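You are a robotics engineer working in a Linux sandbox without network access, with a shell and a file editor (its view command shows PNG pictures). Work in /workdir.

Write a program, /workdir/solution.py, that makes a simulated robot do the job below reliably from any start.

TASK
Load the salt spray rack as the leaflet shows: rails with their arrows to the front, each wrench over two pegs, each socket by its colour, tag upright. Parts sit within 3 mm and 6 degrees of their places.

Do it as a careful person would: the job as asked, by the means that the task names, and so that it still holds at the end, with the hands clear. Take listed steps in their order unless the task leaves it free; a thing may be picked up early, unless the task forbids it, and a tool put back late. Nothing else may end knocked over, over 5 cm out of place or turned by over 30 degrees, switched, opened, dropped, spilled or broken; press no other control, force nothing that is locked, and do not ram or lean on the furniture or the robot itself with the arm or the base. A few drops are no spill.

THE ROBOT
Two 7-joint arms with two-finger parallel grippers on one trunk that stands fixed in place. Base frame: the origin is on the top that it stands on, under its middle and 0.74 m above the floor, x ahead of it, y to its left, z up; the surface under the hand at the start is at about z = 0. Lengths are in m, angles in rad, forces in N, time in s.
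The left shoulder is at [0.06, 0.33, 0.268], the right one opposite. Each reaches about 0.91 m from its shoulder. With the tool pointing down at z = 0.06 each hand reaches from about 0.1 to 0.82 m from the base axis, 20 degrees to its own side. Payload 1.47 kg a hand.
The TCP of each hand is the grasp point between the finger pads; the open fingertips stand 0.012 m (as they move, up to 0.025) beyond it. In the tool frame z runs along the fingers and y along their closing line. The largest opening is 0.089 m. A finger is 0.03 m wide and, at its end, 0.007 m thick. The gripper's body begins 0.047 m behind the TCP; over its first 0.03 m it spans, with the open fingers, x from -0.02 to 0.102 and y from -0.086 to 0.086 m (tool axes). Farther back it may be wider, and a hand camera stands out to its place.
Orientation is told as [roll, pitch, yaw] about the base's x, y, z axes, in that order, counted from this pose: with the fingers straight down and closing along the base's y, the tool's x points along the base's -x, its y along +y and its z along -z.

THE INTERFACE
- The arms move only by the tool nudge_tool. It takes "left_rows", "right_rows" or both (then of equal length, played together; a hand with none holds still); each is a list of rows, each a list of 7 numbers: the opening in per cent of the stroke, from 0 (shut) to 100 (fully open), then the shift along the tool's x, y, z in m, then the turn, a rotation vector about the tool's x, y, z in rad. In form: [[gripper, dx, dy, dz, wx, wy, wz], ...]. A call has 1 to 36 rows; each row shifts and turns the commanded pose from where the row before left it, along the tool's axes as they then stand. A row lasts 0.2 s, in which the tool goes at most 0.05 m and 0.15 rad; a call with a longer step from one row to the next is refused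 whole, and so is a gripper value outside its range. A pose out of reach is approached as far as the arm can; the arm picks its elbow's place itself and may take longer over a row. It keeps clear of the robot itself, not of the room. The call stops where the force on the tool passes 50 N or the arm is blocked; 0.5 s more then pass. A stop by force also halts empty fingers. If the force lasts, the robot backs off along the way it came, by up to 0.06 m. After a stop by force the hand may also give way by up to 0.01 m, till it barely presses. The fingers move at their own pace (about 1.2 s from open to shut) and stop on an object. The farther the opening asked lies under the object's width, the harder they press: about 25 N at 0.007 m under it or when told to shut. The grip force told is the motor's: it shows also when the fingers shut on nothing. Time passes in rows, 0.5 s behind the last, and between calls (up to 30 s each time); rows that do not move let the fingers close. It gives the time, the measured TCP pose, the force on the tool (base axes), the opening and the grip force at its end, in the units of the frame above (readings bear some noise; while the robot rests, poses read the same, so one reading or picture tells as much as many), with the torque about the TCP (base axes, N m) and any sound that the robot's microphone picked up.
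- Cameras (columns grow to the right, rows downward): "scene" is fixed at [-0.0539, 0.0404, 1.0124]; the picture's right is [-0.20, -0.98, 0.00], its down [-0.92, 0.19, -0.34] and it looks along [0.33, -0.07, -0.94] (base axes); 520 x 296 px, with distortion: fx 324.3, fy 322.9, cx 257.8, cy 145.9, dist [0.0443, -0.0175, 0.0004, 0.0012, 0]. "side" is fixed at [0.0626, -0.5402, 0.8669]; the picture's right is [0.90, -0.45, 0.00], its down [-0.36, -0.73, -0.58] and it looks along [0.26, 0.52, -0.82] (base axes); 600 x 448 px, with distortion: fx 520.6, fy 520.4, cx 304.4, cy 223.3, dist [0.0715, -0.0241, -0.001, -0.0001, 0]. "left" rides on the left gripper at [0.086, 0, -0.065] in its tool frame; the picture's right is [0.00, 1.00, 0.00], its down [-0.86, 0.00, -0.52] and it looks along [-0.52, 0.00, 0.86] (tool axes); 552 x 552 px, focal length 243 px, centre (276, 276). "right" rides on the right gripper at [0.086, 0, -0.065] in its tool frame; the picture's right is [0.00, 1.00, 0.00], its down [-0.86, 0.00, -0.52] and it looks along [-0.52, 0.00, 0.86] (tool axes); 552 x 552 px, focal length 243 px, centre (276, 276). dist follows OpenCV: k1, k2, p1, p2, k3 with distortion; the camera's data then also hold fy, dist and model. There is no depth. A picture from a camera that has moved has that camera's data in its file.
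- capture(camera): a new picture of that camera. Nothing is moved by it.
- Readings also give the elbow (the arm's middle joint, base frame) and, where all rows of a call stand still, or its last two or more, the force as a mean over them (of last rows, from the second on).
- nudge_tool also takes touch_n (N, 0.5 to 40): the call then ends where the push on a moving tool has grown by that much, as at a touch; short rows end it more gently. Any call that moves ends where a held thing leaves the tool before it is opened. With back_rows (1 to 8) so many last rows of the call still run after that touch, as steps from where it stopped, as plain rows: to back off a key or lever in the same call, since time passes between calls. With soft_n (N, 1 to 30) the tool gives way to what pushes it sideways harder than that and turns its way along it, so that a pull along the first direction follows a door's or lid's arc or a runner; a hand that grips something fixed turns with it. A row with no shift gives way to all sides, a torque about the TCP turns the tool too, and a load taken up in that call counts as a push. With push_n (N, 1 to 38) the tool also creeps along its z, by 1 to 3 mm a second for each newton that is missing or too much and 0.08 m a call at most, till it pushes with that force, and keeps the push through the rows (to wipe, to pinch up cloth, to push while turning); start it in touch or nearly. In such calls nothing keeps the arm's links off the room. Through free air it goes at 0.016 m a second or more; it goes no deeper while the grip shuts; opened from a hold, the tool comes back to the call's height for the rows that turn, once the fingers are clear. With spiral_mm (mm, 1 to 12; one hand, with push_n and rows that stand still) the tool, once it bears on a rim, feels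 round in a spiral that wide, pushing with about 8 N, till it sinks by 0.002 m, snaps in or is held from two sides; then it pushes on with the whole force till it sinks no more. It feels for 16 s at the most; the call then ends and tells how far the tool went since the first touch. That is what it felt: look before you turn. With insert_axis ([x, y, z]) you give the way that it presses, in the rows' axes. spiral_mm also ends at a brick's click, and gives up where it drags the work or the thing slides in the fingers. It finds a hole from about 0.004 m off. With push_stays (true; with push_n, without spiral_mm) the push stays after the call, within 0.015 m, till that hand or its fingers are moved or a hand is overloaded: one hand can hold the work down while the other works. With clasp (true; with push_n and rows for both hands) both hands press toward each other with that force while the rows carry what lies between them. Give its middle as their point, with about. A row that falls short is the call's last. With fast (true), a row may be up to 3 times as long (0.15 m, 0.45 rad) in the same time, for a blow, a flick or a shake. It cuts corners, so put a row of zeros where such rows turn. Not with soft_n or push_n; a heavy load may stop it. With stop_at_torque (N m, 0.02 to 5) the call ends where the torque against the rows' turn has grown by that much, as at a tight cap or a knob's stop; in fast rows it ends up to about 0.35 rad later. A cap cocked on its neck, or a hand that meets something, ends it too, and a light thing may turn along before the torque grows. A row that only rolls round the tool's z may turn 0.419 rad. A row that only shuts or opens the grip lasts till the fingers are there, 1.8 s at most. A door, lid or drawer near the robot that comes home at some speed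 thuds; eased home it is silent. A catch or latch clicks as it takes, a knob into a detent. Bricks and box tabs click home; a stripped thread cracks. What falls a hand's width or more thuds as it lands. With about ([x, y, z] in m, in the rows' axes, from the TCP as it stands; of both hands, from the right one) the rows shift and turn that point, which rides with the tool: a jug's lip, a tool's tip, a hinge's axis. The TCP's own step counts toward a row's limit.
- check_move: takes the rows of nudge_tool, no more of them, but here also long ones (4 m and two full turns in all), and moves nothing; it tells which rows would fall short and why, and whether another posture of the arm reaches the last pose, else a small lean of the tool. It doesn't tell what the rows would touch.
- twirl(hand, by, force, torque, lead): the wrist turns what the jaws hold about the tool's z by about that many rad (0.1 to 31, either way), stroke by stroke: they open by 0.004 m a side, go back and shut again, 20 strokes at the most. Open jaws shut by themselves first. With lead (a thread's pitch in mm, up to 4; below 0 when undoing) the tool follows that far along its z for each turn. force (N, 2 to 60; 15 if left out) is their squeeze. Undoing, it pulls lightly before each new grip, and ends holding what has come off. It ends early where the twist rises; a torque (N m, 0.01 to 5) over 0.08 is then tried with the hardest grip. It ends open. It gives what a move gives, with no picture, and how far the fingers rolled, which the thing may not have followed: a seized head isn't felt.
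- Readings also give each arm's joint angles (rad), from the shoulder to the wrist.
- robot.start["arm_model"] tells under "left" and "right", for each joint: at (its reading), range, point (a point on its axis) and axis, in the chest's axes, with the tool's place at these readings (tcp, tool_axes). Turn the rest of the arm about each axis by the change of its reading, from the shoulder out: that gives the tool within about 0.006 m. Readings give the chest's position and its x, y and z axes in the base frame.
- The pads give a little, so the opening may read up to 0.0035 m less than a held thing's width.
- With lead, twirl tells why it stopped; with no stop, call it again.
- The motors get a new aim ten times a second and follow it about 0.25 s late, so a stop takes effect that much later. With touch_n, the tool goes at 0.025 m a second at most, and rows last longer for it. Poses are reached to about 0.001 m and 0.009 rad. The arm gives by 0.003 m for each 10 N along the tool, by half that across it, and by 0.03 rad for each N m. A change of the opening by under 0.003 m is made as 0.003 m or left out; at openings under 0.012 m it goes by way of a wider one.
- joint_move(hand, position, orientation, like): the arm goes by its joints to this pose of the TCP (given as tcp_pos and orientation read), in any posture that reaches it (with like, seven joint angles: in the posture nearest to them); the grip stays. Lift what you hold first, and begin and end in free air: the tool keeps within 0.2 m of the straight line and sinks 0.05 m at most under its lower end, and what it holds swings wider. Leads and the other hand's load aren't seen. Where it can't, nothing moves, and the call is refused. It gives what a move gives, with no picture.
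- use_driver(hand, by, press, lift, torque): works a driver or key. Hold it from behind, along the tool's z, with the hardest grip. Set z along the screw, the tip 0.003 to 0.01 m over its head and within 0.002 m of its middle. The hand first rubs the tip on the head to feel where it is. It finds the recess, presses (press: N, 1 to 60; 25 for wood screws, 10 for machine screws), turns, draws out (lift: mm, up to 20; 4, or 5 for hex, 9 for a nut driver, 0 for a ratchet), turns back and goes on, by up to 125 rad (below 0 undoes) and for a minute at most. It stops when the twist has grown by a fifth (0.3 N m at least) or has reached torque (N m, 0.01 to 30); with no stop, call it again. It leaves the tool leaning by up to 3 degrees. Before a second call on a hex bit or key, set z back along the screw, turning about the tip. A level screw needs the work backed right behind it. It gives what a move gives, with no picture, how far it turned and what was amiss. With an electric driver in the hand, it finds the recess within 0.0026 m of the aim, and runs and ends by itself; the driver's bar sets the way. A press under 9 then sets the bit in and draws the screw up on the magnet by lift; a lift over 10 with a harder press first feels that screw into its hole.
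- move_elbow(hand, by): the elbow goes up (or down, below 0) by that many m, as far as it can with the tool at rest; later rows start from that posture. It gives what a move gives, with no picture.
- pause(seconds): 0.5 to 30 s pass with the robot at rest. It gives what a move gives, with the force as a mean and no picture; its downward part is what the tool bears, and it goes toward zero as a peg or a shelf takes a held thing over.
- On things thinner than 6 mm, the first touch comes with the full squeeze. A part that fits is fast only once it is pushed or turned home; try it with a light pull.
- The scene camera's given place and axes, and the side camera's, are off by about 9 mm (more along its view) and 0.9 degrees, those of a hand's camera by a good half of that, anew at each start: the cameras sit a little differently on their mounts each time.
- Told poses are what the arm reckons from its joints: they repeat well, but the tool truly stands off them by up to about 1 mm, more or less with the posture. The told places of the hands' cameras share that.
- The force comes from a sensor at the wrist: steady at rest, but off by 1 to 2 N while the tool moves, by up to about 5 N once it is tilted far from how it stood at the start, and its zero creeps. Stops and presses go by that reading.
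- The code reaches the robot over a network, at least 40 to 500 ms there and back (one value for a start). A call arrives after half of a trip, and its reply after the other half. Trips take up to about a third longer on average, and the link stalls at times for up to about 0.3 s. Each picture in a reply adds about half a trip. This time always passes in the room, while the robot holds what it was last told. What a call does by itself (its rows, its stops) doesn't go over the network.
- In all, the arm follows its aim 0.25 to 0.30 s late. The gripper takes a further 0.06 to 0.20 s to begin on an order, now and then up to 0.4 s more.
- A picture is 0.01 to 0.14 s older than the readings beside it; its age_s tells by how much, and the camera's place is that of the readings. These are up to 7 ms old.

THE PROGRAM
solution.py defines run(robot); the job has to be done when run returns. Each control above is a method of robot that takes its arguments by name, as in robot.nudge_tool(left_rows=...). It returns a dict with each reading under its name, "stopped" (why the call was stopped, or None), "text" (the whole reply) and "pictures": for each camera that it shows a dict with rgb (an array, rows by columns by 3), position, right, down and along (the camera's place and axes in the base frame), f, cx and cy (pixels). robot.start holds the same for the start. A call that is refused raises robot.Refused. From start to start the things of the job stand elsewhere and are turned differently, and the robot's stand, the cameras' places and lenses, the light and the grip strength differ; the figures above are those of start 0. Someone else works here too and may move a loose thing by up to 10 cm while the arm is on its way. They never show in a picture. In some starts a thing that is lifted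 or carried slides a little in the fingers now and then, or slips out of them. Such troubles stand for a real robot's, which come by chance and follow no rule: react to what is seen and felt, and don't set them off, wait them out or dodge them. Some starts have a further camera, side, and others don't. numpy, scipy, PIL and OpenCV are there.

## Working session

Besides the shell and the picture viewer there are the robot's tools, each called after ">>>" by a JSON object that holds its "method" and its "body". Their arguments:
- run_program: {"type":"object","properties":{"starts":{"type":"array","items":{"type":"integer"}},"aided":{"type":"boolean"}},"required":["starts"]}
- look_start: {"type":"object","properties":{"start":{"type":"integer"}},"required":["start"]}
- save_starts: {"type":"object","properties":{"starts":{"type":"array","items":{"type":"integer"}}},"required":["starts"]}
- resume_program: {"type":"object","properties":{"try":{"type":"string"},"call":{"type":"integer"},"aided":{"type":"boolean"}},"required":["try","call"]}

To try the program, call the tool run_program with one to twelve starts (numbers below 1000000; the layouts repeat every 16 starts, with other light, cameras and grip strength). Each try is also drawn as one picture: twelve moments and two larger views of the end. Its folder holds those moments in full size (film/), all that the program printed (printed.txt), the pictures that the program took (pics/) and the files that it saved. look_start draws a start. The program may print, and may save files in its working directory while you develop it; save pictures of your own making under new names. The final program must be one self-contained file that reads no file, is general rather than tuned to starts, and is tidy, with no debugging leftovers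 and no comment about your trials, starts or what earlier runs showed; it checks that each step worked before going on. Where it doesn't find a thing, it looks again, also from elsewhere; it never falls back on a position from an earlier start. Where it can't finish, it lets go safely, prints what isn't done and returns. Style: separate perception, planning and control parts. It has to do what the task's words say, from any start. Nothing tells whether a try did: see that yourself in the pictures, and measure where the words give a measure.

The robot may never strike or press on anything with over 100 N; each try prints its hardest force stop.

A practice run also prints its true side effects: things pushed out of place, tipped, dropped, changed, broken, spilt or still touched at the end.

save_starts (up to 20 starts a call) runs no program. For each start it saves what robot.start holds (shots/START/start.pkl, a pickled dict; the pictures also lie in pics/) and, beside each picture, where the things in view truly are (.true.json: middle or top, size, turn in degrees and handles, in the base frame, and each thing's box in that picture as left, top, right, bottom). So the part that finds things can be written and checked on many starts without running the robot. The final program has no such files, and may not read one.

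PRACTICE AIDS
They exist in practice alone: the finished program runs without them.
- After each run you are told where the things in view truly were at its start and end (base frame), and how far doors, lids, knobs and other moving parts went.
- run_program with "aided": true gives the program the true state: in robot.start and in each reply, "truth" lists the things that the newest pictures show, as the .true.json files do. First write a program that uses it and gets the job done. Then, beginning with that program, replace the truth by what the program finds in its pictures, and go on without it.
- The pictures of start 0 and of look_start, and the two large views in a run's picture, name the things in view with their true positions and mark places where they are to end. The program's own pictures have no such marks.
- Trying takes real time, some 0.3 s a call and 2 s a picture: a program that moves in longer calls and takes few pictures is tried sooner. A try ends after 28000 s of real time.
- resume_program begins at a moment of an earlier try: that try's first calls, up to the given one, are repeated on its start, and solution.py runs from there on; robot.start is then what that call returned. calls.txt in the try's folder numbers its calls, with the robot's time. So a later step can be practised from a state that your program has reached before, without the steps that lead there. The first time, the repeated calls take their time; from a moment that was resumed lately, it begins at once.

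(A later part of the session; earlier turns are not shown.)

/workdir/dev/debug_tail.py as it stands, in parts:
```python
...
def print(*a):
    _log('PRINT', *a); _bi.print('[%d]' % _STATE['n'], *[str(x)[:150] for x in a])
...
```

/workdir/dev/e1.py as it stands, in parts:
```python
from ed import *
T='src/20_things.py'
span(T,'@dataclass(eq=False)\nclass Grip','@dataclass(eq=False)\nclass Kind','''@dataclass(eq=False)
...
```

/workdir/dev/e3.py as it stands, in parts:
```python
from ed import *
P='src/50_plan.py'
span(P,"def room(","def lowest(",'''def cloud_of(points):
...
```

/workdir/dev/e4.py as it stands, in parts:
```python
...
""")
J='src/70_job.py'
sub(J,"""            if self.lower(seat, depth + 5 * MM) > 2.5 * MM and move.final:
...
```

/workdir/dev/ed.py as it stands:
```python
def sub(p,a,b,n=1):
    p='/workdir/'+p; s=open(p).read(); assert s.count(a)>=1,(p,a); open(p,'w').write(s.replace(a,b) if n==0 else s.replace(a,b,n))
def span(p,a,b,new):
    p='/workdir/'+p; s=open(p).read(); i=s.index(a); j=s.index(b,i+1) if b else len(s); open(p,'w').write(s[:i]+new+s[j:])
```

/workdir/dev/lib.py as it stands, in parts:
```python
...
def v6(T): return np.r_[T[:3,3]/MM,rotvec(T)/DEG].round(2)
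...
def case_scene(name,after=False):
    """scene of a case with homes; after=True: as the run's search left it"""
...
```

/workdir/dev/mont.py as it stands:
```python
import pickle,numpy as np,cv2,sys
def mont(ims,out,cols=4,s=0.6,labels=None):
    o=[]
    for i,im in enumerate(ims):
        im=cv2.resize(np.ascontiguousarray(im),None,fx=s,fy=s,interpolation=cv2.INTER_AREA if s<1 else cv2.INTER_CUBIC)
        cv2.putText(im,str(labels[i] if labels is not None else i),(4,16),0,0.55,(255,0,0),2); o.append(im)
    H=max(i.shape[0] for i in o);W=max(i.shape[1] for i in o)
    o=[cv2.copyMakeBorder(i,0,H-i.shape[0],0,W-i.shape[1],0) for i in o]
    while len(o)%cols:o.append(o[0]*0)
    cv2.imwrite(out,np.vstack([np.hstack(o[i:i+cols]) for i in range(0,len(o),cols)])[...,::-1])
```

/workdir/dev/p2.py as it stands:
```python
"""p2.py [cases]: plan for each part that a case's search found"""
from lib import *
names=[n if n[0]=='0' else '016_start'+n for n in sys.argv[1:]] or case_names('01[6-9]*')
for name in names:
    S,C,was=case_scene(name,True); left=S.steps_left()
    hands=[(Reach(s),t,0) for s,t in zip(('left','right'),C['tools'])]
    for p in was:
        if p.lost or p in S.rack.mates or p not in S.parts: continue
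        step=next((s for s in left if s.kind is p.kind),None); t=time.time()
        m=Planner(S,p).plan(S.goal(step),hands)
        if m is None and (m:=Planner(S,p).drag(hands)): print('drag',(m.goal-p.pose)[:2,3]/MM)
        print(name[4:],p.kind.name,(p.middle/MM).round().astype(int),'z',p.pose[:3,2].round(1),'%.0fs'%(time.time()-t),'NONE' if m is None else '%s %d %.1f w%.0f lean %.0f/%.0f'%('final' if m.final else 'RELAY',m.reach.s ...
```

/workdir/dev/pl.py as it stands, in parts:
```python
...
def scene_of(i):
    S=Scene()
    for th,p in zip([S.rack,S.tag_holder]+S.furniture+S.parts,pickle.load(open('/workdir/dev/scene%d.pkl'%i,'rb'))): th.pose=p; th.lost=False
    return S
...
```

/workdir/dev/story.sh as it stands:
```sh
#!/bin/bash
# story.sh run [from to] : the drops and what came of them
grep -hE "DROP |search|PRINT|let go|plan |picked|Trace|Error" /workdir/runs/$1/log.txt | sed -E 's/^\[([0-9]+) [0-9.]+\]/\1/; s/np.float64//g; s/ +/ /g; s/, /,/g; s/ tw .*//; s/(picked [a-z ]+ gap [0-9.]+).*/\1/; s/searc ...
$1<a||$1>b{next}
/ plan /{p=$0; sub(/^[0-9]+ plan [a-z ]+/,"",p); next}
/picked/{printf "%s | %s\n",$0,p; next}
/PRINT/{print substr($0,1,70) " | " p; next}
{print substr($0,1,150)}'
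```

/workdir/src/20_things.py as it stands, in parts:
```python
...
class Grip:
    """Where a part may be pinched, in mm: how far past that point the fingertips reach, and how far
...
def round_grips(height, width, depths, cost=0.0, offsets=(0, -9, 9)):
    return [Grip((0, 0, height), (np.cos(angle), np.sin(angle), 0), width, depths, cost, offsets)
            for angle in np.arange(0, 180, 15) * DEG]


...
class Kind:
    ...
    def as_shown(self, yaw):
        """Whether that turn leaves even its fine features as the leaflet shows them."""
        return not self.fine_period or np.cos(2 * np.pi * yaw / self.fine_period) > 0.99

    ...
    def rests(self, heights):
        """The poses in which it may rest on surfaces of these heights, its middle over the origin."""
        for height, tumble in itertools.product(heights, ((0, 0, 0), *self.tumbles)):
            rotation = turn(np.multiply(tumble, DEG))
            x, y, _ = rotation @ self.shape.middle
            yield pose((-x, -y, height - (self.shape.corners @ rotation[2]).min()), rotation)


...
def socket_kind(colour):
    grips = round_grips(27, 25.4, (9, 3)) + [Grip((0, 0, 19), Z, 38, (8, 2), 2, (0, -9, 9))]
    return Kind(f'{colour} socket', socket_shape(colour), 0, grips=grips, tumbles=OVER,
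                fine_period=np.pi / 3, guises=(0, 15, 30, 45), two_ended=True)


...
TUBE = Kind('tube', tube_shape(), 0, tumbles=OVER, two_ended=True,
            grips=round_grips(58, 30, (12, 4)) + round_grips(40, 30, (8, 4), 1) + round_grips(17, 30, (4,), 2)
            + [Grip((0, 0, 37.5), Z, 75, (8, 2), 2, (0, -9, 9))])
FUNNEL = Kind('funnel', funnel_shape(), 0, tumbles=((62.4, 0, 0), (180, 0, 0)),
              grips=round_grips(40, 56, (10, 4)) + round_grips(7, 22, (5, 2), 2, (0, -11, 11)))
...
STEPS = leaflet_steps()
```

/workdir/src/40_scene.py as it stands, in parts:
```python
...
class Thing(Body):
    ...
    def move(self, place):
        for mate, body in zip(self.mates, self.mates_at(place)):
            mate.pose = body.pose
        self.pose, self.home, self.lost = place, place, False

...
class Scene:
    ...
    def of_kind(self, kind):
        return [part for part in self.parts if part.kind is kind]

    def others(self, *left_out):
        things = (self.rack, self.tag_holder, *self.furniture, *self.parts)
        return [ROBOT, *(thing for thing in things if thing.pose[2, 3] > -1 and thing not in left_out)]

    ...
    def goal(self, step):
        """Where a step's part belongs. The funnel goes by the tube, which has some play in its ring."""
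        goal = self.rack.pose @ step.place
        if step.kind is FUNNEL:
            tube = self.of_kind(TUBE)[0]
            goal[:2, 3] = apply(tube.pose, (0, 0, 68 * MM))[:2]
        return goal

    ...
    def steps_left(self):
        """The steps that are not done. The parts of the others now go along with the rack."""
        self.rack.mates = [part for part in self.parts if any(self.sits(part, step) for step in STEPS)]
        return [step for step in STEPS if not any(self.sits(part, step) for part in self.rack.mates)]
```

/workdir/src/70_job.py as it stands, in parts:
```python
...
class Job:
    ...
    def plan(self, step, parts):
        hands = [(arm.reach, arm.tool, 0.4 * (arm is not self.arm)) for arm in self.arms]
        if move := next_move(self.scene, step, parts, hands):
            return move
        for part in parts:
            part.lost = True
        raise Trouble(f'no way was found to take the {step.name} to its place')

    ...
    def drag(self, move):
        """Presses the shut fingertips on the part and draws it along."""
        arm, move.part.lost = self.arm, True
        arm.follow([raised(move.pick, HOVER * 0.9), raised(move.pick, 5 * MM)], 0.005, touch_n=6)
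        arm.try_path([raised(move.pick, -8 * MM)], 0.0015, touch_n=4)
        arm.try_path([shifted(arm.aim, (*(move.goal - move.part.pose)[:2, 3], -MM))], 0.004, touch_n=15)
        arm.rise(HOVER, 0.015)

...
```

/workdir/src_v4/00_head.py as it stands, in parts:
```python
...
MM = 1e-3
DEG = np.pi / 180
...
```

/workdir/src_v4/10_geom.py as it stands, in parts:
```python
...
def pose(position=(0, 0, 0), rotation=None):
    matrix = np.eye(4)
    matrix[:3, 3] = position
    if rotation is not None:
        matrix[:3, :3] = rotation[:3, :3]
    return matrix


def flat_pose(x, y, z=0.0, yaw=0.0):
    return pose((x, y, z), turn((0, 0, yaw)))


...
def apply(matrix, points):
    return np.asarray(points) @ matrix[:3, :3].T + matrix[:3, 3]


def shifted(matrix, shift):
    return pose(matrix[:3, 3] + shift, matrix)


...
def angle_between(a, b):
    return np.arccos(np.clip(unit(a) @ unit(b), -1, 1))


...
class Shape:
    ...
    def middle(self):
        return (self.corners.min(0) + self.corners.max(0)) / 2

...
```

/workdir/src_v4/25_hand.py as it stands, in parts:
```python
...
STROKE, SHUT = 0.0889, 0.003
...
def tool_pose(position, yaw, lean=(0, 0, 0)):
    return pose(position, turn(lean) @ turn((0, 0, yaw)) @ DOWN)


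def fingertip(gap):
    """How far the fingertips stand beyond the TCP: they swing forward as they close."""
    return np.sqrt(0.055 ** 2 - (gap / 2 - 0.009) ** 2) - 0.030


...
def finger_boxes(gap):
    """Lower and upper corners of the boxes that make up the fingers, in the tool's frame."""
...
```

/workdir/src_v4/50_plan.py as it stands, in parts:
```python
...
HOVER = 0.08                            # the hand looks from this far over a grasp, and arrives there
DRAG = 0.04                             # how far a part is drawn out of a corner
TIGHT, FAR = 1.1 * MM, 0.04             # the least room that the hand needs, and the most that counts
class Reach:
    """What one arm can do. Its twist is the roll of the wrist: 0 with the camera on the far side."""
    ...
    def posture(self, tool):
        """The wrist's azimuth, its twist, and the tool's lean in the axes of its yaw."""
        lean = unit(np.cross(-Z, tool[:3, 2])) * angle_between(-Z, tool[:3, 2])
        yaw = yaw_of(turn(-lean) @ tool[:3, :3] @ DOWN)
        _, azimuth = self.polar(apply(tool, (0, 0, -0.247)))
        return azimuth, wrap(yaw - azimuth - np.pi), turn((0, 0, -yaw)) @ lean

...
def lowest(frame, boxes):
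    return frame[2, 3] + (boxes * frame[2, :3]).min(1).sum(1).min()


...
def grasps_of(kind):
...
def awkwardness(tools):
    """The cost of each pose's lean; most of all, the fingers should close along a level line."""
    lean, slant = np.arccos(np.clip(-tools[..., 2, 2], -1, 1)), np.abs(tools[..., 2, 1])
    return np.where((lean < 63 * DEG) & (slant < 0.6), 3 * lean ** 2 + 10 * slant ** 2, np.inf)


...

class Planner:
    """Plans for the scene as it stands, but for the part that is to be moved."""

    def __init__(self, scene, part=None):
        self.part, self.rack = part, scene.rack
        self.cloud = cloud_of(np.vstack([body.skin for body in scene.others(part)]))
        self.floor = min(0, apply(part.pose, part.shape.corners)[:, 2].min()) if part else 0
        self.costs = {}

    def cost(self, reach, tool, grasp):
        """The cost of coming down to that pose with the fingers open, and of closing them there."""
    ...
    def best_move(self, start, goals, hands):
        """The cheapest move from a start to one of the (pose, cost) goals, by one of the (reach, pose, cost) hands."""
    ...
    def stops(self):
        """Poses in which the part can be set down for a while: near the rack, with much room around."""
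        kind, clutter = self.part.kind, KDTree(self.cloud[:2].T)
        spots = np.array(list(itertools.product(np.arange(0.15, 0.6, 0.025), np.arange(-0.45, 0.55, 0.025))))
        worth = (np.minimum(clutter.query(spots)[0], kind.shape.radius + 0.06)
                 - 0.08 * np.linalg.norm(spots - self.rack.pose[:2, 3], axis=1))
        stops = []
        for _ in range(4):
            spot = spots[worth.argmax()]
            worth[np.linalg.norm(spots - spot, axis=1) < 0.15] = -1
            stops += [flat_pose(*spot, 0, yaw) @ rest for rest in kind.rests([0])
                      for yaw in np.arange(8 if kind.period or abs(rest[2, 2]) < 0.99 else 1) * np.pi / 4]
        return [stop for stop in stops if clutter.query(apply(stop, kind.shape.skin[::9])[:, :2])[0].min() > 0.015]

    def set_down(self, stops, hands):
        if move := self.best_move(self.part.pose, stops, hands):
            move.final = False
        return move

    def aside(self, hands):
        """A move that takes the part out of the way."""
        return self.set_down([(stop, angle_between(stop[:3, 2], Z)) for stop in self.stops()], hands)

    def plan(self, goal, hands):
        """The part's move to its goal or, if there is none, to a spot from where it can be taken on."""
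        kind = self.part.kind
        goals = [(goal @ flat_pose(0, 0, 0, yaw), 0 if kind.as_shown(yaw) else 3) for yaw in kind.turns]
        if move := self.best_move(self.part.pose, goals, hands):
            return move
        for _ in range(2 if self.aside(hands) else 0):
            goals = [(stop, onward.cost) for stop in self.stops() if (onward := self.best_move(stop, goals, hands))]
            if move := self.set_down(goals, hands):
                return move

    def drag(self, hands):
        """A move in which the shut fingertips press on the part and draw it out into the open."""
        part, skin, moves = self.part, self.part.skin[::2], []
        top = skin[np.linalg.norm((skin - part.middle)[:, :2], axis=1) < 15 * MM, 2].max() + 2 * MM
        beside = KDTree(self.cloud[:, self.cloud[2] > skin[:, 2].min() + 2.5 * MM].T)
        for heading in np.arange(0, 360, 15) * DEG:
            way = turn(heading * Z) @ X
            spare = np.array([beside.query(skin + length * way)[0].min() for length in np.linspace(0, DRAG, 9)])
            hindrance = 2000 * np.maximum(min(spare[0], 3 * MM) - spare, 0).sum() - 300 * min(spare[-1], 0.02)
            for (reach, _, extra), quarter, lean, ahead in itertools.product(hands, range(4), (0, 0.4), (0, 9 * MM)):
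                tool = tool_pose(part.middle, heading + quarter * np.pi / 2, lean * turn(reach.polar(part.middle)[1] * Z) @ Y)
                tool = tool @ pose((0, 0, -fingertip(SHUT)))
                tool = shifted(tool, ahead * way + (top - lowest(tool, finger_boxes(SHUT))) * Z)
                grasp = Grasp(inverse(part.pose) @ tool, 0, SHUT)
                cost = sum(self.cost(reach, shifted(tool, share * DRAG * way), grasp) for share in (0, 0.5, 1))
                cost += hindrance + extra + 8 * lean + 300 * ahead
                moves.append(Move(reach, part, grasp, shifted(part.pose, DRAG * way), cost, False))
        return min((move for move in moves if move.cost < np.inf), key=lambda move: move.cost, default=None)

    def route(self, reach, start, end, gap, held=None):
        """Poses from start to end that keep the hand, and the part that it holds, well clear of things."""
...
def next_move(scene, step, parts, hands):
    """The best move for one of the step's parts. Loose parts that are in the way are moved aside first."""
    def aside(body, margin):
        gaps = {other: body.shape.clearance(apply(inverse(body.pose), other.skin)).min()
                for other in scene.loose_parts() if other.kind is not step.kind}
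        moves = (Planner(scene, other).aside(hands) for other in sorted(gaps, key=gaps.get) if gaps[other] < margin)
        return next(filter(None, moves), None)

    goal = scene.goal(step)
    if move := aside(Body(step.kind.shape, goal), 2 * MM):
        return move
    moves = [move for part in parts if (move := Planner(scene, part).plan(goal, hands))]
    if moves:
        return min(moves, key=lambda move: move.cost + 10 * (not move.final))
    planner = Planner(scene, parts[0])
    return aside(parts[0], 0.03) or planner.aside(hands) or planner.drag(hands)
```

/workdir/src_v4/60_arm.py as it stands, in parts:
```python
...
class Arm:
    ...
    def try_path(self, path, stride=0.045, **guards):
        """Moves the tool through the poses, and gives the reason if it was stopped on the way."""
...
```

```bash
cd /workdir/dev; ./story.sh 018_start58 100 330; grep -E "CHECK|STOP" ../runs/018_start58/log.txt | cut -c1-420 | head -30
```

```text
110 picked silver socket gap 23.5 | 1 final w25 1.92 L 30/30
113 DROP silver socket lift 70 [144. 232. 111.]
125 [silver socket,[204,278,8],[-0.89,-0.45,0.06],F,0.57]
137 picked gold socket gap 24.9 | 1 RELAY w25 2.04 L 30/30
148 let go gold socket OK
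161 [silver socket,[212,300,12],[-0.76,-0.65,0.02],R,0.6]
185 picked black socket gap 24.9 | 1 RELAY w25 0.48 L 15/15
196 let go black socket OK
209 [silver socket,[212,300,12],[-0.76,-0.65,0.04],R,0.65]
234 [silver socket,[211,300,11],[-0.76,-0.65,0.05],R,0.65]
243 picked black socket gap 24.9 | 1 final w25 0.39 L 0/0
244 PRINT the part has slipped out of the left hand | 1 final w25 0.39 L 0/0
254 [black socket,[427,324,19],[0,0,1.0],R,0.71]
263 picked black socket gap 24.9 | 1 final w25 0.23 L 0/0
266 DROP black socket lift 44 [426. 323. 87.]
278 [black socket,[426,324,19],[0,0,1.0],R,0.72]
289 picked black socket gap 25.5 | 1 final w25 0.23 L 0/0
300 let go black socket OK
309 picked tag gap 4.0 | 1 final w4 0.32 L 0/0
312 DROP tag lift 106 [451. 430. 158.]
324 [tag,[459,258,1],[-0.99,0.16,0],R,0.8]
[69 206.0] STOPPED nudge_tool stopped in row 5 (left hand): the held thing left the tool; the commanded pose is now the measured one [('left_wrist_force', [0.4, 0.1, -0.1]), ('left_wrist_torque', [-0.01, 0.05, 0.0])]
[95 279.6]    path left STOP err [ 0.26  0.49  4.27 -0.21 -0.08  0.11] gap 22.0
[144 391.3]    path left STOP err [-0.3   0.19  4.13  0.01  0.1   0.16] gap 24.9
[153 414.7]    path left STOP err [ 0.69 -0.22  1.25  0.12 -0.13 -0.1 ] gap 3.3
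[163 446.1] CHECK right hand would fall short: row 12, 13 (row 12: the arm would meet the robot's body; short by 0.062 m and 0.0 rad; another posture of the arm reaches the last pose)
[166 450.8] CHECK right hand would fall short: row 15, 16, 17, 18, 19, 20 (row 15: the arm would meet the other arm; short by 0.21 m and 0.0 rad; another posture of the arm reaches the last pose)
[167 450.8] CHECK right hand would fall short: row 15, 16 (row 15: the arm would meet the other arm; short by 0.21 m and 0.0 rad; no clear posture reaches the last pose from here; it does with the tool turned by [0.175, 0.087, 0.175] rad about the base axes)
[169 454.4] CHECK left hand would fall short: row 18, 19, 20 (row 18: the arm would meet the robot's body; short by 0.14 m and 0.052 rad; another posture of the arm reaches the last pose)
[172 460.1] CHECK left hand would fall short: row 16, 17, 18, 19, 20 (row 16: the arm would meet the robot's body; short by 0.035 m and 0.035 rad; another posture of the arm reaches the last pose)
[173 460.1] CHECK left hand would fall short: row 24, 25 (row 24: the arm would meet the robot's body; short by 0.191 m and 0.0 rad; no clear posture reaches the last pose from here; it does with the tool turned by [0.175, 0.087, 0.175] rad about the base axes)
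[192 501.7]    path left STOP err [0.01 0.07 3.81 0.17 0.04 0.14] gap 23.5
[201 525.5]    path left STOP err [ 0.57 -0.45  0.63  0.09  0.09 -0.1 ] gap 3.5
[211 560.9] CHECK right hand would fall short: row 12, 13 (row 12: the arm would meet the other arm; short by 0.251 m and 0.07 rad; another posture of the arm reaches the last pose)
[214 565.2] CHECK right hand would fall short: row 10, 11, 12 (row 10: the arm would meet the other arm; short by 0.106 m and 0.087 rad; another posture of the arm reaches the last pose)
[215 565.2] CHECK right hand would fall short: row 14, 15, 16 (row 14: the arm would meet the other arm; short by 0.035 m and 0.07 rad; no clear posture reaches the last pose from here; it does with the tool turned by [0.017, 0.209, 0.175] rad about the base axes)
[217 568.8] CHECK left hand would fall short: row 7, 8, 20 (row 7: the arm would meet the robot's body; short by 0.198 m and 0.0 rad; another posture of the arm reaches the last pose)
[220 573.1] CHECK left hand would fall short: row 6, 7, 8, 9, 20 (row 6: the arm would meet the robot's body; short by 0.073 m and 0.035 rad; another posture of the arm reaches the last pose)
[221 573.1] CHECK left hand would fall short: row 11, 12, 13, 14 (row 11: the arm would meet the robot's body; short by 0.12 m and 0.0 rad; no clear posture reaches the last pose from here; it does with the tool turned by [0.017, 0.192, 0.175] rad about the base axes)
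[226 592.8]    path left STOP err [ 0.74 -0.07  1.09  0.2  -0.12  0.23] gap 3.3
[244 640.7] STOPPED nudge_tool stopped in row 5 (left hand): the held thing left the tool; the commanded pose is now the measured one [('left_wrist_force', [0.0, -0.2, 0.4]), ('left_wrist_torque', [0.03, -0.01, 0.0])]
[296 763.9]    path left STOP err [-0.06  0.03  3.75  0.13  0.1  -0.19] gap 25.5
[335 845.0] STOPPED nudge_tool stopped in row 4 (left hand): the held thing left the tool; the commanded pose is now the measured one [('left_wrist_force', [0.2, 0.0, 0.4]), ('left_wrist_torque', [0.01, 0.03, -0.01])]
[361 916.5]    path left STOP err [ 0.63 -1.02  4.38 -0.03 -0.26  0.35] gap 22.0
[372 936.3]    path left STOP err [-0.06  0.09  4.   -0.14  0.13  0.07] gap 42.0
[382 956.3]    path left STOP err [ 0.48  0.59 16.01  0.08 -0.01  0.15] gap 36.1
[383 958.2]    path left STOP err [ 0.2   0.   11.91  0.09  0.39  0.15] gap 36.1
[384 963.5] STOPPED nudge_tool stopped in row 3 (left hand): it sank and bears again, or is held from two sides; the commanded pose is now the measured one [('left_wrist_force', [0.2, -0.7, 0.8]), ('left_wrist_torque', [0.02, 0.01, -0.01])]
[384 963.5]    path left STOP err [ -1.7    0.1  -12.4   -0.06   0.92  -0.03] gap 36.1
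[428 1065.9]    path left STOP err [-0.67  1.49  4.49  0.13  0.05 -0.25] gap 29.9
[481 1195.2]    path left STOP err [ 0.92  0.11  3.48 -0.02  0.36 -0.09] gap 56.1
```

```bash
cd /workdir/dev; cat > q.py <<'E'
from lib import *
S,C,was=case_scene('018_start58_161',True); left=S.steps_left()
hands=[(Reach(s),t,0) for s,t in zip(('left','right'),C['tools'])]
p=[p for p in was if p in S.parts][-1]; step=next(s for s in left if s.kind is p.kind)
print(p.kind.name,v6(p.pose))
for t in S.others(p)[1:]: print('  ',t.kind.name,(t.middle/MM).round())
P=Planner(S,p); G=grasps_of(p.kind); print(len(G))
L=[]
for g in G:
    tool=p.pose@g.tool; a=awkwardness(tool)
    if a<np.inf:
        for r,_,_ in hands:
            c=P.cost(r,tool,g)
            if c<np.inf: L.append((float(a+c+g.cost),r.sign,g.width,g.gap,float(a),c,g.cost,angle_between(tool[:3,2],-Z)/DEG,r.posture(tool)[1],g))
L.sort(key=lambda e:e[0])
for e in L[:12]: print(np.round(e[:-1],3))
st=P.stops(); print(len(st)); 
for s in st: print((apply(s,p.shape.middle)/MM).round(),s[:3,2].round(1),[round(float(P.cost(hands[e[1]<0][0],s@e[-1].tool,e[-1])+awkwardness(s@e[-1].tool)),1) for e in L[:12]])
E
OMP_NUM_THREADS=1 python3 q.py
```

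```text
silver socket [226.58 311.82  11.67  41.16 -79.21  20.16]
   rack [292.  90.  17.]
   tag holder [452. 430.   9.]
   leaflet [582.  81. 136.]
   instrument stand [ 344. -350.   70.]
   funnel holder [309. 415.  12.]
   wrench rest [ 318. -164.    7.]
   rail [387. 248.  18.]
   rail [257.  16.  33.]
   blue wrench [ 316. -144.   17.]
   gold wrench [ 326. -223.   17.]
   black wrench [ 310. -104.   16.]
   silver wrench [ 321. -183.   16.]
   black socket [284. 290.  19.]
   gold socket [551. 375.  19.]
   blue socket [264. 357.  19.]
   tag [452. 430.  29.]
   tube [338. 510.  38.]
   funnel [154. 467.  23.]
7488
[ 2.892  1.     0.025  0.038  0.898  0.294  1.7   31.339  0.498]
[ 3.692  1.     0.025  0.032  0.898  0.294  2.5   31.339  0.498]
[ 4.493  1.     0.025  0.038  0.898  2.795  0.8   31.339  0.483]
[ 4.732  1.     0.038  0.051  0.814  0.219  3.7   29.739 -0.398]
[ 4.831  1.     0.025  0.038  0.898  2.234  1.7   31.339 -2.644]
[ 4.9   -1.     0.038  0.051  0.814  0.387  3.7   29.739 -2.03 ]
[ 4.979  1.     0.025  0.038  0.898  3.181  0.9   31.339  0.504]
[ 4.994 -1.     0.038  0.051  0.814  0.481  3.7   29.739  1.112]
[ 5.293  1.     0.025  0.032  0.898  2.795  1.6   31.339  0.483]
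[ 5.433  1.     0.025  0.038  1.082  2.651  1.7   21.881  0.911]
[ 5.521 -1.     0.038  0.051  0.205  2.516  2.8   14.771 -2.11 ]
[ 5.532  1.     0.038  0.044  0.814  0.219  4.5   29.739 -0.398]
40
[ 150. -150.   19.] [0. 0. 1.] [inf, inf, inf, inf, inf, inf, inf, inf, inf, inf, inf, inf]
[ 150. -150.   13.] [ 0. -1.  0.] [inf, inf, inf, inf, inf, inf, inf, inf, inf, inf, inf, inf]
[ 150. -150.   13.] [ 0.7 -0.7  0. ] [inf, inf, inf, inf, inf, inf, inf, inf, inf, inf, inf, inf]
[ 150. -150.   13.] [ 1. -0.  0.] [inf, inf, inf, inf, inf, inf, inf, inf, inf, inf, inf, inf]
[ 150. -150.   13.] [0.7 0.7 0. ] [inf, inf, inf, inf, inf, inf, inf, inf, inf, inf, inf, inf]
[ 150. -150.   13.] [0. 1. 0.] [inf, inf, inf, inf, inf, inf, inf, inf, inf, inf, inf, inf]
[ 150. -150.   13.] [-0.7  0.7  0. ] [inf, inf, inf, inf, inf, inf, inf, inf, inf, inf, inf, inf]
[ 150. -150.   13.] [-1.  0.  0.] [inf, inf, inf, inf, inf, inf, inf, inf, inf, inf, inf, inf]
[ 150. -150.   13.] [-0.7 -0.7  0. ] [inf, inf, inf, inf, inf, inf, inf, inf, inf, inf, inf, inf]
[ 150. -150.   19.] [ 0. -0. -1.] [inf, inf, inf, inf, inf, inf, inf, inf, inf, inf, inf, inf]
[ 500. -225.   19.] [0. 0. 1.] [inf, inf, inf, inf, inf, inf, inf, inf, inf, inf, inf, inf]
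[ 500. -225.   13.] [ 0. -1.  0.] [inf, inf, inf, inf, inf, inf, inf, inf, inf, inf, inf, inf]
[ 500. -225.   13.] [ 0.7 -0.7  0. ] [inf, inf, inf, inf, inf, inf, inf, inf, inf, inf, inf, inf]
[ 500. -225.   13.] [ 1. -0.  0.] [inf, inf, inf, inf, inf, inf, inf, inf, inf, inf, inf, inf]
[ 500. -225.   13.] [0.7 0.7 0. ] [inf, inf, inf, inf, inf, inf, inf, inf, inf, inf, inf, inf]
[ 500. -225.   13.] [0. 1. 0.] [inf, inf, inf, inf, inf, inf, inf, inf, inf, inf, inf, inf]
[ 500. -225.   13.] [-0.7  0.7  0. ] [inf, inf, inf, inf, inf, inf, inf, inf, inf, inf, inf, inf]
[ 500. -225.   13.] [-1.  0.  0.] [inf, inf, inf, inf, inf, inf, inf, inf, inf, inf, inf, inf]
[ 500. -225.   13.] [-0.7 -0.7  0. ] [inf, inf, inf, inf, inf, inf, inf, inf, inf, inf, inf, inf]
[ 500. -225.   19.] [ 0. -0. -1.] [inf, inf, inf, inf, inf, inf, inf, inf, inf, inf, inf, inf]
[425. 325.  19.] [0. 0. 1.] [inf, inf, inf, inf, inf, inf, inf, inf, inf, inf, inf, inf]
[425. 325.  13.] [ 0. -1.  0.] [inf, inf, inf, inf, inf, inf, inf, inf, inf, inf, inf, inf]
[425. 325.  13.] [ 0.7 -0.7  0. ] [inf, inf, inf, inf, inf, inf, inf, inf, inf, inf, inf, inf]
[425. 325.  13.] [ 1. -0.  0.] [inf, inf, inf, inf, inf, inf, inf, inf, inf, inf, inf, inf]
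[425. 325.  13.] [0.7 0.7 0. ] [inf, inf, inf, inf, inf, inf, inf, inf, inf, inf, inf, inf]
[425. 325.  13.] [0. 1. 0.] [inf, inf, inf, inf, inf, inf, inf, inf, inf, inf, inf, inf]
[425. 325.  13.] [-0.7  0.7  0. ] [inf, inf, inf, inf, inf, inf, inf, inf, inf, inf, inf, inf]
[425. 325.  13.] [-1.  0.  0.] [inf, inf, inf, inf, inf, inf, inf, inf, inf, inf, inf, inf]
[425. 325.  13.] [-0.7 -0.7  0. ] [inf, inf, inf, inf, inf, inf, inf, inf, inf, inf, inf, inf]
[425. 325.  19.] [ 0. -0. -1.] [inf, inf, inf, inf, inf, inf, inf, inf, inf, inf, inf, inf]
[550. 475.  19.] [0. 0. 1.] [inf, inf, inf, inf, inf, inf, inf, inf, inf, inf, inf, inf]
[550. 475.  13.] [ 0. -1.  0.] [inf, inf, inf, inf, inf, inf, inf, inf, inf, inf, inf, inf]
[550. 475.  13.] [ 0.7 -0.7  0. ] [inf, inf, inf, inf, inf, inf, inf, inf, inf, inf, inf, inf]
[550. 475.  13.] [ 1. -0.  0.] [inf, inf, inf, inf, inf, inf, inf, inf, inf, inf, inf, inf]
[550. 475.  13.] [0.7 0.7 0. ] [inf, inf, inf, inf, inf, inf, inf, inf, inf, inf, inf, inf]
[550. 475.  13.] [0. 1. 0.] [inf, inf, inf, inf, inf, inf, inf, inf, inf, inf, inf, inf]
[550. 475.  13.] [-0.7  0.7  0. ] [inf, inf, inf, inf, inf, inf, inf, inf, inf, inf, inf, inf]
[550. 475.  13.] [-1.  0.  0.] [inf, inf, inf, inf, inf, inf, inf, inf, inf, inf, inf, inf]
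[550. 475.  13.] [-0.7 -0.7  0. ] [inf, inf, inf, inf, inf, inf, inf, inf, inf, inf, inf, inf]
[550. 475.  19.] [ 0. -0. -1.] [inf, inf, inf, inf, inf, inf, inf, inf, inf, inf, inf, inf]
```

```bash
cd /workdir/dev; cat > q.py <<'E'
from ed import *
sub('src/50_plan.py','''        stops = []
        for _ in range(4):
''','''        stops, roll = [], flat_pose(0, 0, 0, 0 if kind.period else np.arctan2(*self.part.pose[2, :2]))
        for _ in range(4):
''')
sub('src/50_plan.py','''            stops += [flat_pose(*spot, 0, yaw) @ rest for rest in kind.rests([0])
''','''            stops += [flat_pose(*spot, 0, yaw) @ rest @ roll for rest in kind.rests([0])
''')
span('src/50_plan.py','    def plan(self, goal, hands):','    def drag(self, hands):','''    def plan(self, goal, hands):
        """The part's move to its goal or, if there is no easy one, to a spot from where it can be taken on."""
        kind = self.part.kind
        goals = [(goal @ flat_pose(0, 0, 0, yaw), 0 if kind.as_shown(yaw) else 3) for yaw in kind.turns]
        moves = [self.best_move(self.part.pose, goals, hands)]
        if not (moves[0] and moves[0].cost < 2 * RELAY) and self.aside(hands):
            for _ in range(2):
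                goals = [(stop, RELAY + onward.cost) for stop in self.stops()
                         if (onward := self.best_move(stop, goals, hands))]
                moves.append(self.set_down(goals, hands))
                if any(moves):
                    break
        return cheapest(moves)

''')
sub('src/50_plan.py','''class Planner:
''','''def cheapest(moves):
    return min((move for move in moves if move and move.cost < np.inf), key=lambda move: move.cost, default=None)


class Planner:
''')
sub('src/50_plan.py','''DRAG = 0.04 ''','''RELAY = 7                               # the cost of setting a part down on its way
DRAG = 0.04 ''')
sub('src/50_plan.py','''    moves = [move for part in parts if (move := Planner(scene, part).plan(goal, hands))]
    if moves:
        return min(moves, key=lambda move: move.cost + 10 * (not move.final))
''','''    if move := cheapest(Planner(scene, part).plan(goal, hands) for part in parts):
        return move
''')
sub('src/50_plan.py','''                tool = tool @ pose((0, 0, -fingertip(SHUT)))
                tool = shifted(tool, ahead * way + (top - lowest(tool, finger_boxes(SHUT))) * Z)
''','''                tips = apply(tool, [(x, y, fingertip(SHUT)) for x in (-0.015, 0.015) for y in (-0.008, 0.008)])
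                tool = shifted(tool, (*part.middle[:2], top) + ahead * way - tips[tips[:, 2] < tips[:, 2].min() + MM].mean(0))
''')
sub('src/50_plan.py','''range(4), (0, 0.4), (0, 9 * MM)):''','''range(4), (0, 0.4), (0, 6 * MM)):''')
sub('src/50_plan.py','''        return min((move for move in moves if move.cost < np.inf), key=lambda move: move.cost, default=None)

    def route''','''        return cheapest(moves)

    def route''')
sub('src/70_job.py','''        arm.try_path([shifted(arm.aim, (*(move.goal - move.part.pose)[:2, 3], -MM))], 0.004, touch_n=15)
''','''        arm.try_path([arm.aim] * 5 + [shifted(arm.aim, (move.goal - move.part.pose)[:3, 3])], 0.003, push_n=6)
''')
E
python3 q.py; (OMP_NUM_THREADS=1 python3 p2.py $(ls cases | grep -E "^018" | sed 's/.pkl//') > o1.txt & OMP_NUM_THREADS=1 python3 p2.py $(ls cases | grep -E "^016_start(41|45)" | sed 's/.pkl//') > o2.txt; wait); cat o1.txt o2.txt
```

```text
start54_103 silver socket [252 231  12] z [0.9 0.4 0. ] 5s RELAY -1 22.6 w25 lean 1/0
start54_139 silver socket [399 256  11] z [-0.9 -0.5 -0. ] 0s final -1 8.1 w25 lean 46/45
drag [28.284 28.284]
start54_170 silver socket [513 107  31] z [ 0. -0. -1.] 10s RELAY 1 7.8 w0 lean 0/0
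start54_193 silver socket [557 177  12] z [0.5 0.8 0.3] 5s RELAY 1 22.1 w38 lean 16/5
start54_60 rail [478 180  18] z [ 0. -0.  1.] 0s final 1 1.2 w22 lean 0/0
start55_106 silver socket [306 304  12] z [-0.8 -0.6  0. ] 0s final -1 13.3 w25 lean 33/60
start55_153 black socket [406 147  12] z [-0.8  0.6 -0. ] 0s final -1 11.4 w25 lean 46/45
start55_206 tag [464 355  32] z [-0. -1. -0.] 0s final -1 7.5 w4 lean 60/30
start55_232 tag [454 -20  38] z [-0.  0. -1.] 3s RELAY 1 20.1 w4 lean 44/45
start55_257 tag [385 440  24] z [ 0.  0. -1.] 3s RELAY 1 19.6 w4 lean 60/30
start55_310 tube [545 417  38] z [0. 0. 1.] 1s final 1 0.5 w30 lean 0/0
start55_397 funnel [ 389 -573   26] z [ 0.  -0.7  0.7] 1s final -1 2.6 w56 lean 17/30
start55_60 rail [451 193  11] z [-0.3 -0.9  0. ] 17s RELAY -1 38.5 w36 lean 1/0
start58_125 silver socket [204 278   8] z [-0.9 -0.5  0.1] 5s RELAY 1 19.0 w25 lean 22/19
start58_161 silver socket [212 300  12] z [-0.8 -0.6  0. ] 4s RELAY 1 18.2 w25 lean 31/30
start58_209 silver socket [212 300  12] z [-0.8 -0.6  0. ] 4s RELAY 1 18.1 w25 lean 32/30
start58_234 silver socket [211 300  11] z [-0.8 -0.7  0.1] 4s RELAY 1 17.4 w25 lean 33/30
start58_254 black socket [427 324  19] z [-0.  0.  1.] 0s final 1 0.5 w25 lean 0/0
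start58_278 black socket [426 324  19] z [-0.  0.  1.] 0s final 1 0.5 w25 lean 0/0
drag [-20.     34.641]
start58_324 tag [459 258   1] z [-1.   0.2  0. ] 2s RELAY 1 -4.3 w0 lean 0/0
start58_58 rail [468 343  18] z [-0. -0.  1.] 0s final 1 1.2 w22 lean 0/0
start58_79 rail [387 248  18] z [0. 0. 1.] 0s final 1 3.1 w22 lean 15/15
start41_109 blue wrench [ 264 -285   15] z [ 0. -0.  1.] 0s final -1 3.2 w8 lean 16/15
start41_220 silver socket [92 60 18] z [-0.  0.  1.] 1s final 1 1.5 w25 lean 14/15
start41_264 black socket [220 125  10] z [ 1.  -0.1 -0. ] 1s final -1 10.3 w25 lean 32/60
start41_331 blue socket [286 196  17] z [0. 0. 1.] 0s final 1 0.3 w25 lean 1/0
drag [-34.641  20.   ]
start41_376 tag [346 298   6] z [-1.  -0.1 -0. ] 2s RELAY 1 -4.6 w0 lean 0/0
drag [-28.284  28.284]
start41_405 tag [346 298   7] z [-1.  -0.1 -0. ] 2s RELAY 1 -5.2 w0 lean 0/0
start41_412 tag [346 298   7] z [-1.  -0.1 -0. ] 3s RELAY 1 31.5 w36 lean 1/0
drag [-28.284  28.284]
start41_419 tag [346 298   7] z [-1.  -0.1 -0. ] 2s RELAY 1 -5.2 w0 lean 0/0
start41_445 tube [477 347  15] z [ 0.1 -1.  -0. ] 1s final -1 5.9 w30 lean 45/45
start41_45 rail [474 134  17] z [-0.  0.  1.] 0s final 1 2.4 w22 lean 1/0
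start41_496 funnel [184 334  18] z [-0.3  0.8  0.5] 6s RELAY -1 21.0 w56 lean 60/59
start41_543 funnel [173 328  18] z [-0.5  0.7  0.5] 5s RELAY 1 23.1 w56 lean 31/31
start41_707 funnel [171 328  17] z [-0.5  0.7  0.5] 5s RELAY 1 24.8 w56 lean 31/31
start45_104 rail [396  44  19] z [-0. -0.  1.] 0s final -1 1.6 w22 lean 0/0
start45_149 blue wrench [ 246 -394   17] z [-0.  0.  1.] 0s final -1 1.8 w8 lean 15/15
start45_193 gold wrench [ 254 -473   17] z [0. 0. 1.] 0s final -1 2.4 w10 lean 1/0
start45_257 silver wrench [ 347 -371   12] z [0.1 0.  1. ] 0s final -1 2.3 w12 lean 4/0
start45_301 silver socket [219  66  12] z [-0.1 -1.   0. ] 0s final -1 9.7 w25 lean 44/45
start45_301 blue socket [216  23  19] z [-0. -0.  1.] 0s final 1 0.6 w25 lean 0/0
start45_335 silver socket [219  66  11] z [-0.1 -1.   0. ] 0s final -1 6.6 w25 lean 44/45
start45_403 gold socket [196 -65  19] z [ 0. -0.  1.] 0s final 1 0.3 w25 lean 0/0
start45_447 blue socket [376  71  19] z [0. 0. 1.] 0s final 1 0.4 w25 lean 1/0
start45_492 tag [425 209  30] z [ 0.3 -0.9 -0.3] 0s final -1 11.7 w4 lean 50/60
start45_541 tube [-31 151  15] z [-0.8 -0.6  0. ] 7s final 1 15.0 w30 lean 45/45
start45_57 rail [399  16  18] z [0. 0. 1.] 0s final -1 2.9 w22 lean 15/15
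start45_632 funnel [304 253  20] z [0.8 0.4 0.5] 0s final 1 3.1 w56 lean 32/30
```

```bash
cd /workdir/dev; sed -n '/^\[324 /,/^\[392 /p' ../runs/018_start58/log.txt | cut -c1-190 | grep -v "match" | head -40; cat > q.py <<'E'
from lib import *
for name in ('018_start54_170','018_start58_324'):
    S,C,was=case_scene(name,True); left=S.steps_left()
    hands=[(Reach(s),t,0) for s,t in zip(('left','right'),C['tools'])]
    p=[p for p in was if p in S.parts][-1]; step=next(s for s in left if s.kind is p.kind)
    P=Planner(S,p); a=P.aside(hands); print(name,v6(p.pose),a and a.cost)
    goals=[(S.goal(step)@flat_pose(0,0,0,y),0) for y in p.kind.turns]
    for k in range(2):
        goals=[(s,o.cost) for s in P.stops() if (o:=P.best_move(s,goals,hands))]
        print(len(goals),[((apply(s,p.shape.middle)/MM).round().tolist(),s[:3,2].round(1).tolist(),round(float(c),1)) for s,c in sorted(goals,key=lambda g:g[1])[:6]])
        m=P.set_down(goals,hands); print(m and m.cost)
E
OMP_NUM_THREADS=1 python3 q.py
```

```text
[324 817.8] search [('tag', ([459, 258, 1], [-0.99, 0.16, 0.0], 'R', np.float64(0.8)))]
[324 817.8] plan rail 1 RELAY w22 cost 2.44 gap 35 lean 0/0 tw -0.1/0.0 [0.354, 0.261, 0.036]
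[327 828.9] plan rail 1 RELAY w22 cost 1.97 gap 35 lean 0/0 tw -0.1/0.0 [0.354, 0.261, 0.036]
[331 839.3]    path left  err [ 0.26 -0.44 -0.32 -0.16 -0.19 -0.17] gap 34.8
[333 841.0] picked rail gap 22.0 [ 35.53   0.16  35.73 127.56 126.9    0.06]
[335 845.0] STOPPED nudge_tool stopped in row 4 (left hand): the held thing left the tool; the commanded pose is now the measured one [('left_wrist_force', [0.2, 0.0, 0.4]), ('left_wrist_tor
[335 845.0] PRINT the part has slipped out of the left hand
[345 867.1] search [('rail', ([388, 249, 18], [0.01, 0.02, 1.0], 'R', np.float64(0.8)))]
[345 867.1] plan rail 1 RELAY w22 cost 2.13 gap 35 lean 1/0 tw -0.2/0.0 [0.355, 0.263, 0.036]
[348 889.3] plan rail 1 RELAY w22 cost 1.79 gap 35 lean 1/0 tw -0.2/0.0 [0.355, 0.263, 0.036]
[352 899.7]    path left  err [ 0.04 -0.61 -0.4  -0.   -0.12 -0.07] gap 34.8
[354 901.4] picked rail gap 22.0 [  35.73    0.19   35.55 -127.44 -126.9    -0.32]
[358 908.2]    hold True [-0.01 -0.05 -0.01  0.   -0.    0.08] 0.68
[360 913.4]    hold True [-0.01  0.14  0.   -0.    0.    0.03] 0.80
[361 916.5]    path left STOP err [ 0.63 -1.02  4.38 -0.03 -0.26  0.35] gap 22.0
[361 916.5]    lower left 0.4
[365 922.0] let go rail [-186.53   68.77  -13.13    0.21    0.2    16.78]
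[365 922.0] plan tag 1 final w36 cost 15.94 gap 42 lean 45/45 tw 0.0/0.3 [0.448, 0.26, 0.028]
[368 926.7] plan tag 1 final w36 cost 15.74 gap 42 lean 45/45 tw 0.0/0.3 [0.447, 0.26, 0.028]
[372 936.3]    path left STOP err [-0.06  0.09  4.   -0.14  0.13  0.07] gap 42.0
[375 939.4] picked tag gap 36.1 [   5.19    0.11   44.05 -100.68 -100.4    40.96]
[379 948.1]    hold True [ 0.   -0.4   0.   -0.    0.    0.07] 0.73
[381 953.1]    hold True [ 0.    0.2   0.01 -0.    0.    0.  ] 0.76
[382 956.3]    path left STOP err [ 0.48  0.59 16.01  0.08 -0.01  0.15] gap 36.1
[382 956.3]    lower left 12.0
[383 958.2]    path left STOP err [ 0.2   0.   11.91  0.09  0.39  0.15] gap 36.1
[384 963.5] STOPPED nudge_tool stopped in row 3 (left hand): it sank and bears again, or is held from two sides; the commanded pose is now the measured one [('left_wrist_force', [0.2, -0.7, 
[384 963.5]    path left STOP err [ -1.7    0.1  -12.4   -0.06   0.92  -0.03] gap 36.1
[384 963.5]    feel [ -1.7    0.1  -12.4   -0.06   0.92  -0.03]
[388 969.3] let go tag [-0.69 -0.4  -0.53 -0.38  0.1  -1.04]
[388 969.3] plan tube 1 final w30 cost 0.37 gap 43 lean 0/0 tw -0.6/0.0 [0.338, 0.51, 0.071]
[391 975.8] plan tube 1 final w30 cost 0.17 gap 43 lean 0/0 tw -0.6/0.0 [0.337, 0.51, 0.071]
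[395 985.7]    path left  err [-0.37 -0.04 -0.28  0.09  0.04 -0.1 ] gap 43.1
[397 987.2] picked tube gap 29.9 [ -0.24   0.44  70.4  179.94  -0.74   0.63]
[400 993.4] DROP tube route [337. 510. 150.]
[402 997.2] DROPPED tube
[412 1019.2] search [('tube', ([286, 534, 14], [-0.66, 0.75, -0.01], 'R', np.float64(0.79)))]
[412 1019.2] plan tube 1 final w30 cost 6.35 gap 43 lean 45/45 tw -2.2/-0.3 [0.267, 0.556, 0.035]
[415 1033.7] plan tube 1 final w30 cost 5.92 gap 43 lean 45/45 tw -2.2/-0.3 [0.267, 0.555, 0.035]
[419 1043.6]    path left  err [ 0.04  0.02  0.41  0.2  -0.09  0.31] gap 43.1
018_start54_170 [ 512.68  106.64   50.24 -158.17   85.58   -0.5 ] 4.838500232274434
29 [([200.0, -50.0, 19.0], [0.0, 0.0, 1.0], 0.3), ([575.0, -300.0, 19.0], [0.0, 0.0, 1.0], 0.4), ([150.0, 125.0, 19.0], [0.0, 0.0, 1.0], 0.8), ([200.0, -200.0, 19.0], [0.0, 0.0, 1.0], 1.0), ([575.0, -300.0, 13.0], [-0.7, 0.7, 0.0], 7.5), ([200.0, -200.0, 13.0], [1.0, -0.0, 0.0], 7.6)]
None
36 [([200.0, -50.0, 19.0], [0.0, 0.0, 1.0], 0.5), ([575.0, -300.0, 19.0], [0.0, 0.0, 1.0], 0.6), ([200.0, -200.0, 19.0], [0.0, 0.0, 1.0], 0.9), ([150.0, 125.0, 19.0], [0.0, 0.0, 1.0], 0.9), ([575.0, -300.0, 13.0], [0.0, -1.0, 0.0], 8.8), ([200.0, -50.0, 13.0], [0.0, 1.0, 0.0], 8.9)]
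None
018_start58_324 [481.74 254.11   1.06  64.72 -75.76 -76.3 ] None
77 [([500.0, -225.0, 23.0], [0.0, 0.0, 1.0], 0.2), ([500.0, -225.0, 23.0], [0.0, 0.0, 1.0], 0.2), ([500.0, -225.0, 23.0], [0.0, 0.0, 1.0], 0.4), ([500.0, -225.0, 23.0], [0.0, 0.0, 1.0], 0.4), ([575.0, 475.0, 23.0], [0.0, 0.0, 1.0], 0.5), ([575.0, 475.0, 23.0], [0.0, 0.0, 1.0], 0.5)]
None
96 [([500.0, -225.0, 23.0], [0.0, 0.0, 1.0], 0.5), ([500.0, -225.0, 23.0], [0.0, 0.0, 1.0], 0.5), ([500.0, -225.0, 23.0], [0.0, 0.0, 1.0], 0.7), ([500.0, -225.0, 23.0], [0.0, 0.0, 1.0], 0.7), ([500.0, -225.0, 23.0], [0.0, 0.0, 1.0], 0.8), ([500.0, -225.0, 23.0], [0.0, 0.0, 1.0], 0.8)]
None
```

```bash
cd /workdir/dev; cat > q2.py <<'E'
from ed import *
sub('src/20_things.py','''    grips = round_grips(27, 25.4, (9, 3)) + [Grip((0, 0, 19), Z, 38, (8, 2), 2, (0, -9, 9))]
''','''    grips = round_grips(27, 25.4, (9, 3)) + round_grips(21, 25.4, (3,), 3, (-9, 9))
    grips.append(Grip((0, 0, 19), Z, 38, (8, 2), 2, (0, -9, 9)))
''')
E
python3 q2.py; cat > q.py <<'E'
from lib import *
from pl import scene_of
# every part in every rest, out in the open: how many moves to the goal?
S=scene_of(int(sys.argv[1])); R=[Reach('left'),Reach('right')]; now=[tool_pose((.3,.52,.33),np.pi/2),tool_pose((.32,-.52,.36),-np.pi/2)]
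hands=[(r,t,0) for r,t in zip(R,now)]; rng=np.random.default_rng(1)
for step in [STEPS[k] for k in (0,2,5,6,10,11,12)]:
    p=S.parts[STEPS.index(step)]; home=p.pose; mates=p.mates; p.mates=[]
    if step.kind is FUNNEL: S.of_kind(TUBE)[0].pose=S.goal(STEPS[-2])
    for rest in list(step.kind.rests([0]))[1:]:
        p.pose=home; spot=apply(Planner(S,p).stops()[0],p.shape.middle)
        p.pose=flat_pose(*spot[:2],0,rng.uniform(0,6.3))@rest@flat_pose(0,0,0,0 if step.kind.period else rng.uniform(0,6.3)); o=[]; t=time.time(); z=p.pose[:3,2].round(1)
        for k in range(4):
            m=Planner(S,p).plan(S.goal(step),hands)
            if m is None: o.append('NONE'); break
            o.append('%s%.1f w%.0f L%.0f/%.0f'%('F' if m.final else 'R',m.cost,m.grasp.width/MM,*(angle_between(x[:3,2],-Z)/DEG for x in (m.pick,m.place)))); p.pose=m.goal
            if m.final: break
        print(step.name,z,o,'%.0fs'%(time.time()-t),flush=True)
    p.pose=home
E
(OMP_NUM_THREADS=1 python3 q.py 6 > o1.txt & OMP_NUM_THREADS=1 python3 q.py 1 > o2.txt; wait); cat o1.txt o2.txt
```

```text
left rail [-1.  -0.1  0. ] ['R25.5 w36 L30/60', 'F6.8 w22 L60/30'] 11s
left rail [-1.   0.3  0. ] ['R25.7 w36 L30/60', 'F6.9 w22 L60/30'] 11s
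left rail [ 0.8 -0.6  0. ] ['F7.3 w22 L60/30'] 0s
left rail [0.3 1.  0. ] ['F6.9 w22 L60/30'] 0s
blue wrench [0.9 0.4 0. ] ['NONE'] 4s
blue wrench [0.4 0.7 0.5] ['NONE'] 0s
silver wrench [-0.9 -0.5  0. ] ['NONE'] 5s
silver wrench [0.4 0.7 0.5] ['NONE'] 5s
silver socket [-0.3  0.9  0. ] ['F9.6 w25 L31/60'] 1s
silver socket [-0. -0. -1.] ['R30.5 w25 L30/60', 'F7.7 w25 L30/60'] 6s
tag [0.9 0.5 0. ] ['F13.2 w36 L45/45'] 0s
tag [ 0.3 -1.   0. ] ['F7.3 w4 L30/60'] 0s
tube [0.9 0.3 0. ] ['F6.4 w30 L45/45'] 1s
tube [ 0. -0. -1.] ['R21.3 w30 L45/45', 'F6.7 w30 L30/60'] 8s
funnel [ 0.8 -0.3  0.5] ['F2.4 w56 L33/30'] 1s
funnel [-0. -0. -1.] ['NONE'] 5s
left rail [-1.  -0.1  0. ] ['R25.7 w36 L30/60', 'F6.9 w22 L60/30'] 10s
left rail [-1.   0.3  0. ] ['R25.8 w36 L30/60', 'F6.8 w22 L60/30'] 10s
left rail [ 0.8 -0.6  0. ] ['F9.6 w22 L45/45'] 0s
left rail [0.3 1.  0. ] ['R15.8 w22 L60/30', 'F1.4 w22 L0/0'] 9s
blue wrench [0.9 0.4 0. ] ['NONE'] 3s
blue wrench [0.4 0.7 0.5] ['NONE'] 0s
silver wrench [-0.9 -0.5  0. ] ['NONE'] 5s
silver wrench [0.4 0.7 0.5] ['NONE'] 4s
silver socket [-0.3  0.9  0. ] ['R16.5 w25 L5/5', 'F8.0 w25 L60/30'] 5s
silver socket [-0. -0. -1.] ['R36.2 w25 L0/0', 'R27.6 w25 L30/60', 'F8.3 w25 L45/45'] 11s
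tag [0.9 0.5 0. ] ['F17.4 w36 L45/45'] 3s
tag [ 0.3 -1.   0. ] ['F6.6 w4 L45/45'] 0s
tube [0.9 0.3 0. ] ['F12.8 w30 L30/60'] 1s
tube [ 0. -0. -1.] ['R21.3 w30 L45/45', 'F6.7 w30 L30/60'] 5s
funnel [ 0.8 -0.3  0.5] ['F2.4 w56 L33/30'] 1s
funnel [-0. -0. -1.] ['NONE'] 5s
```

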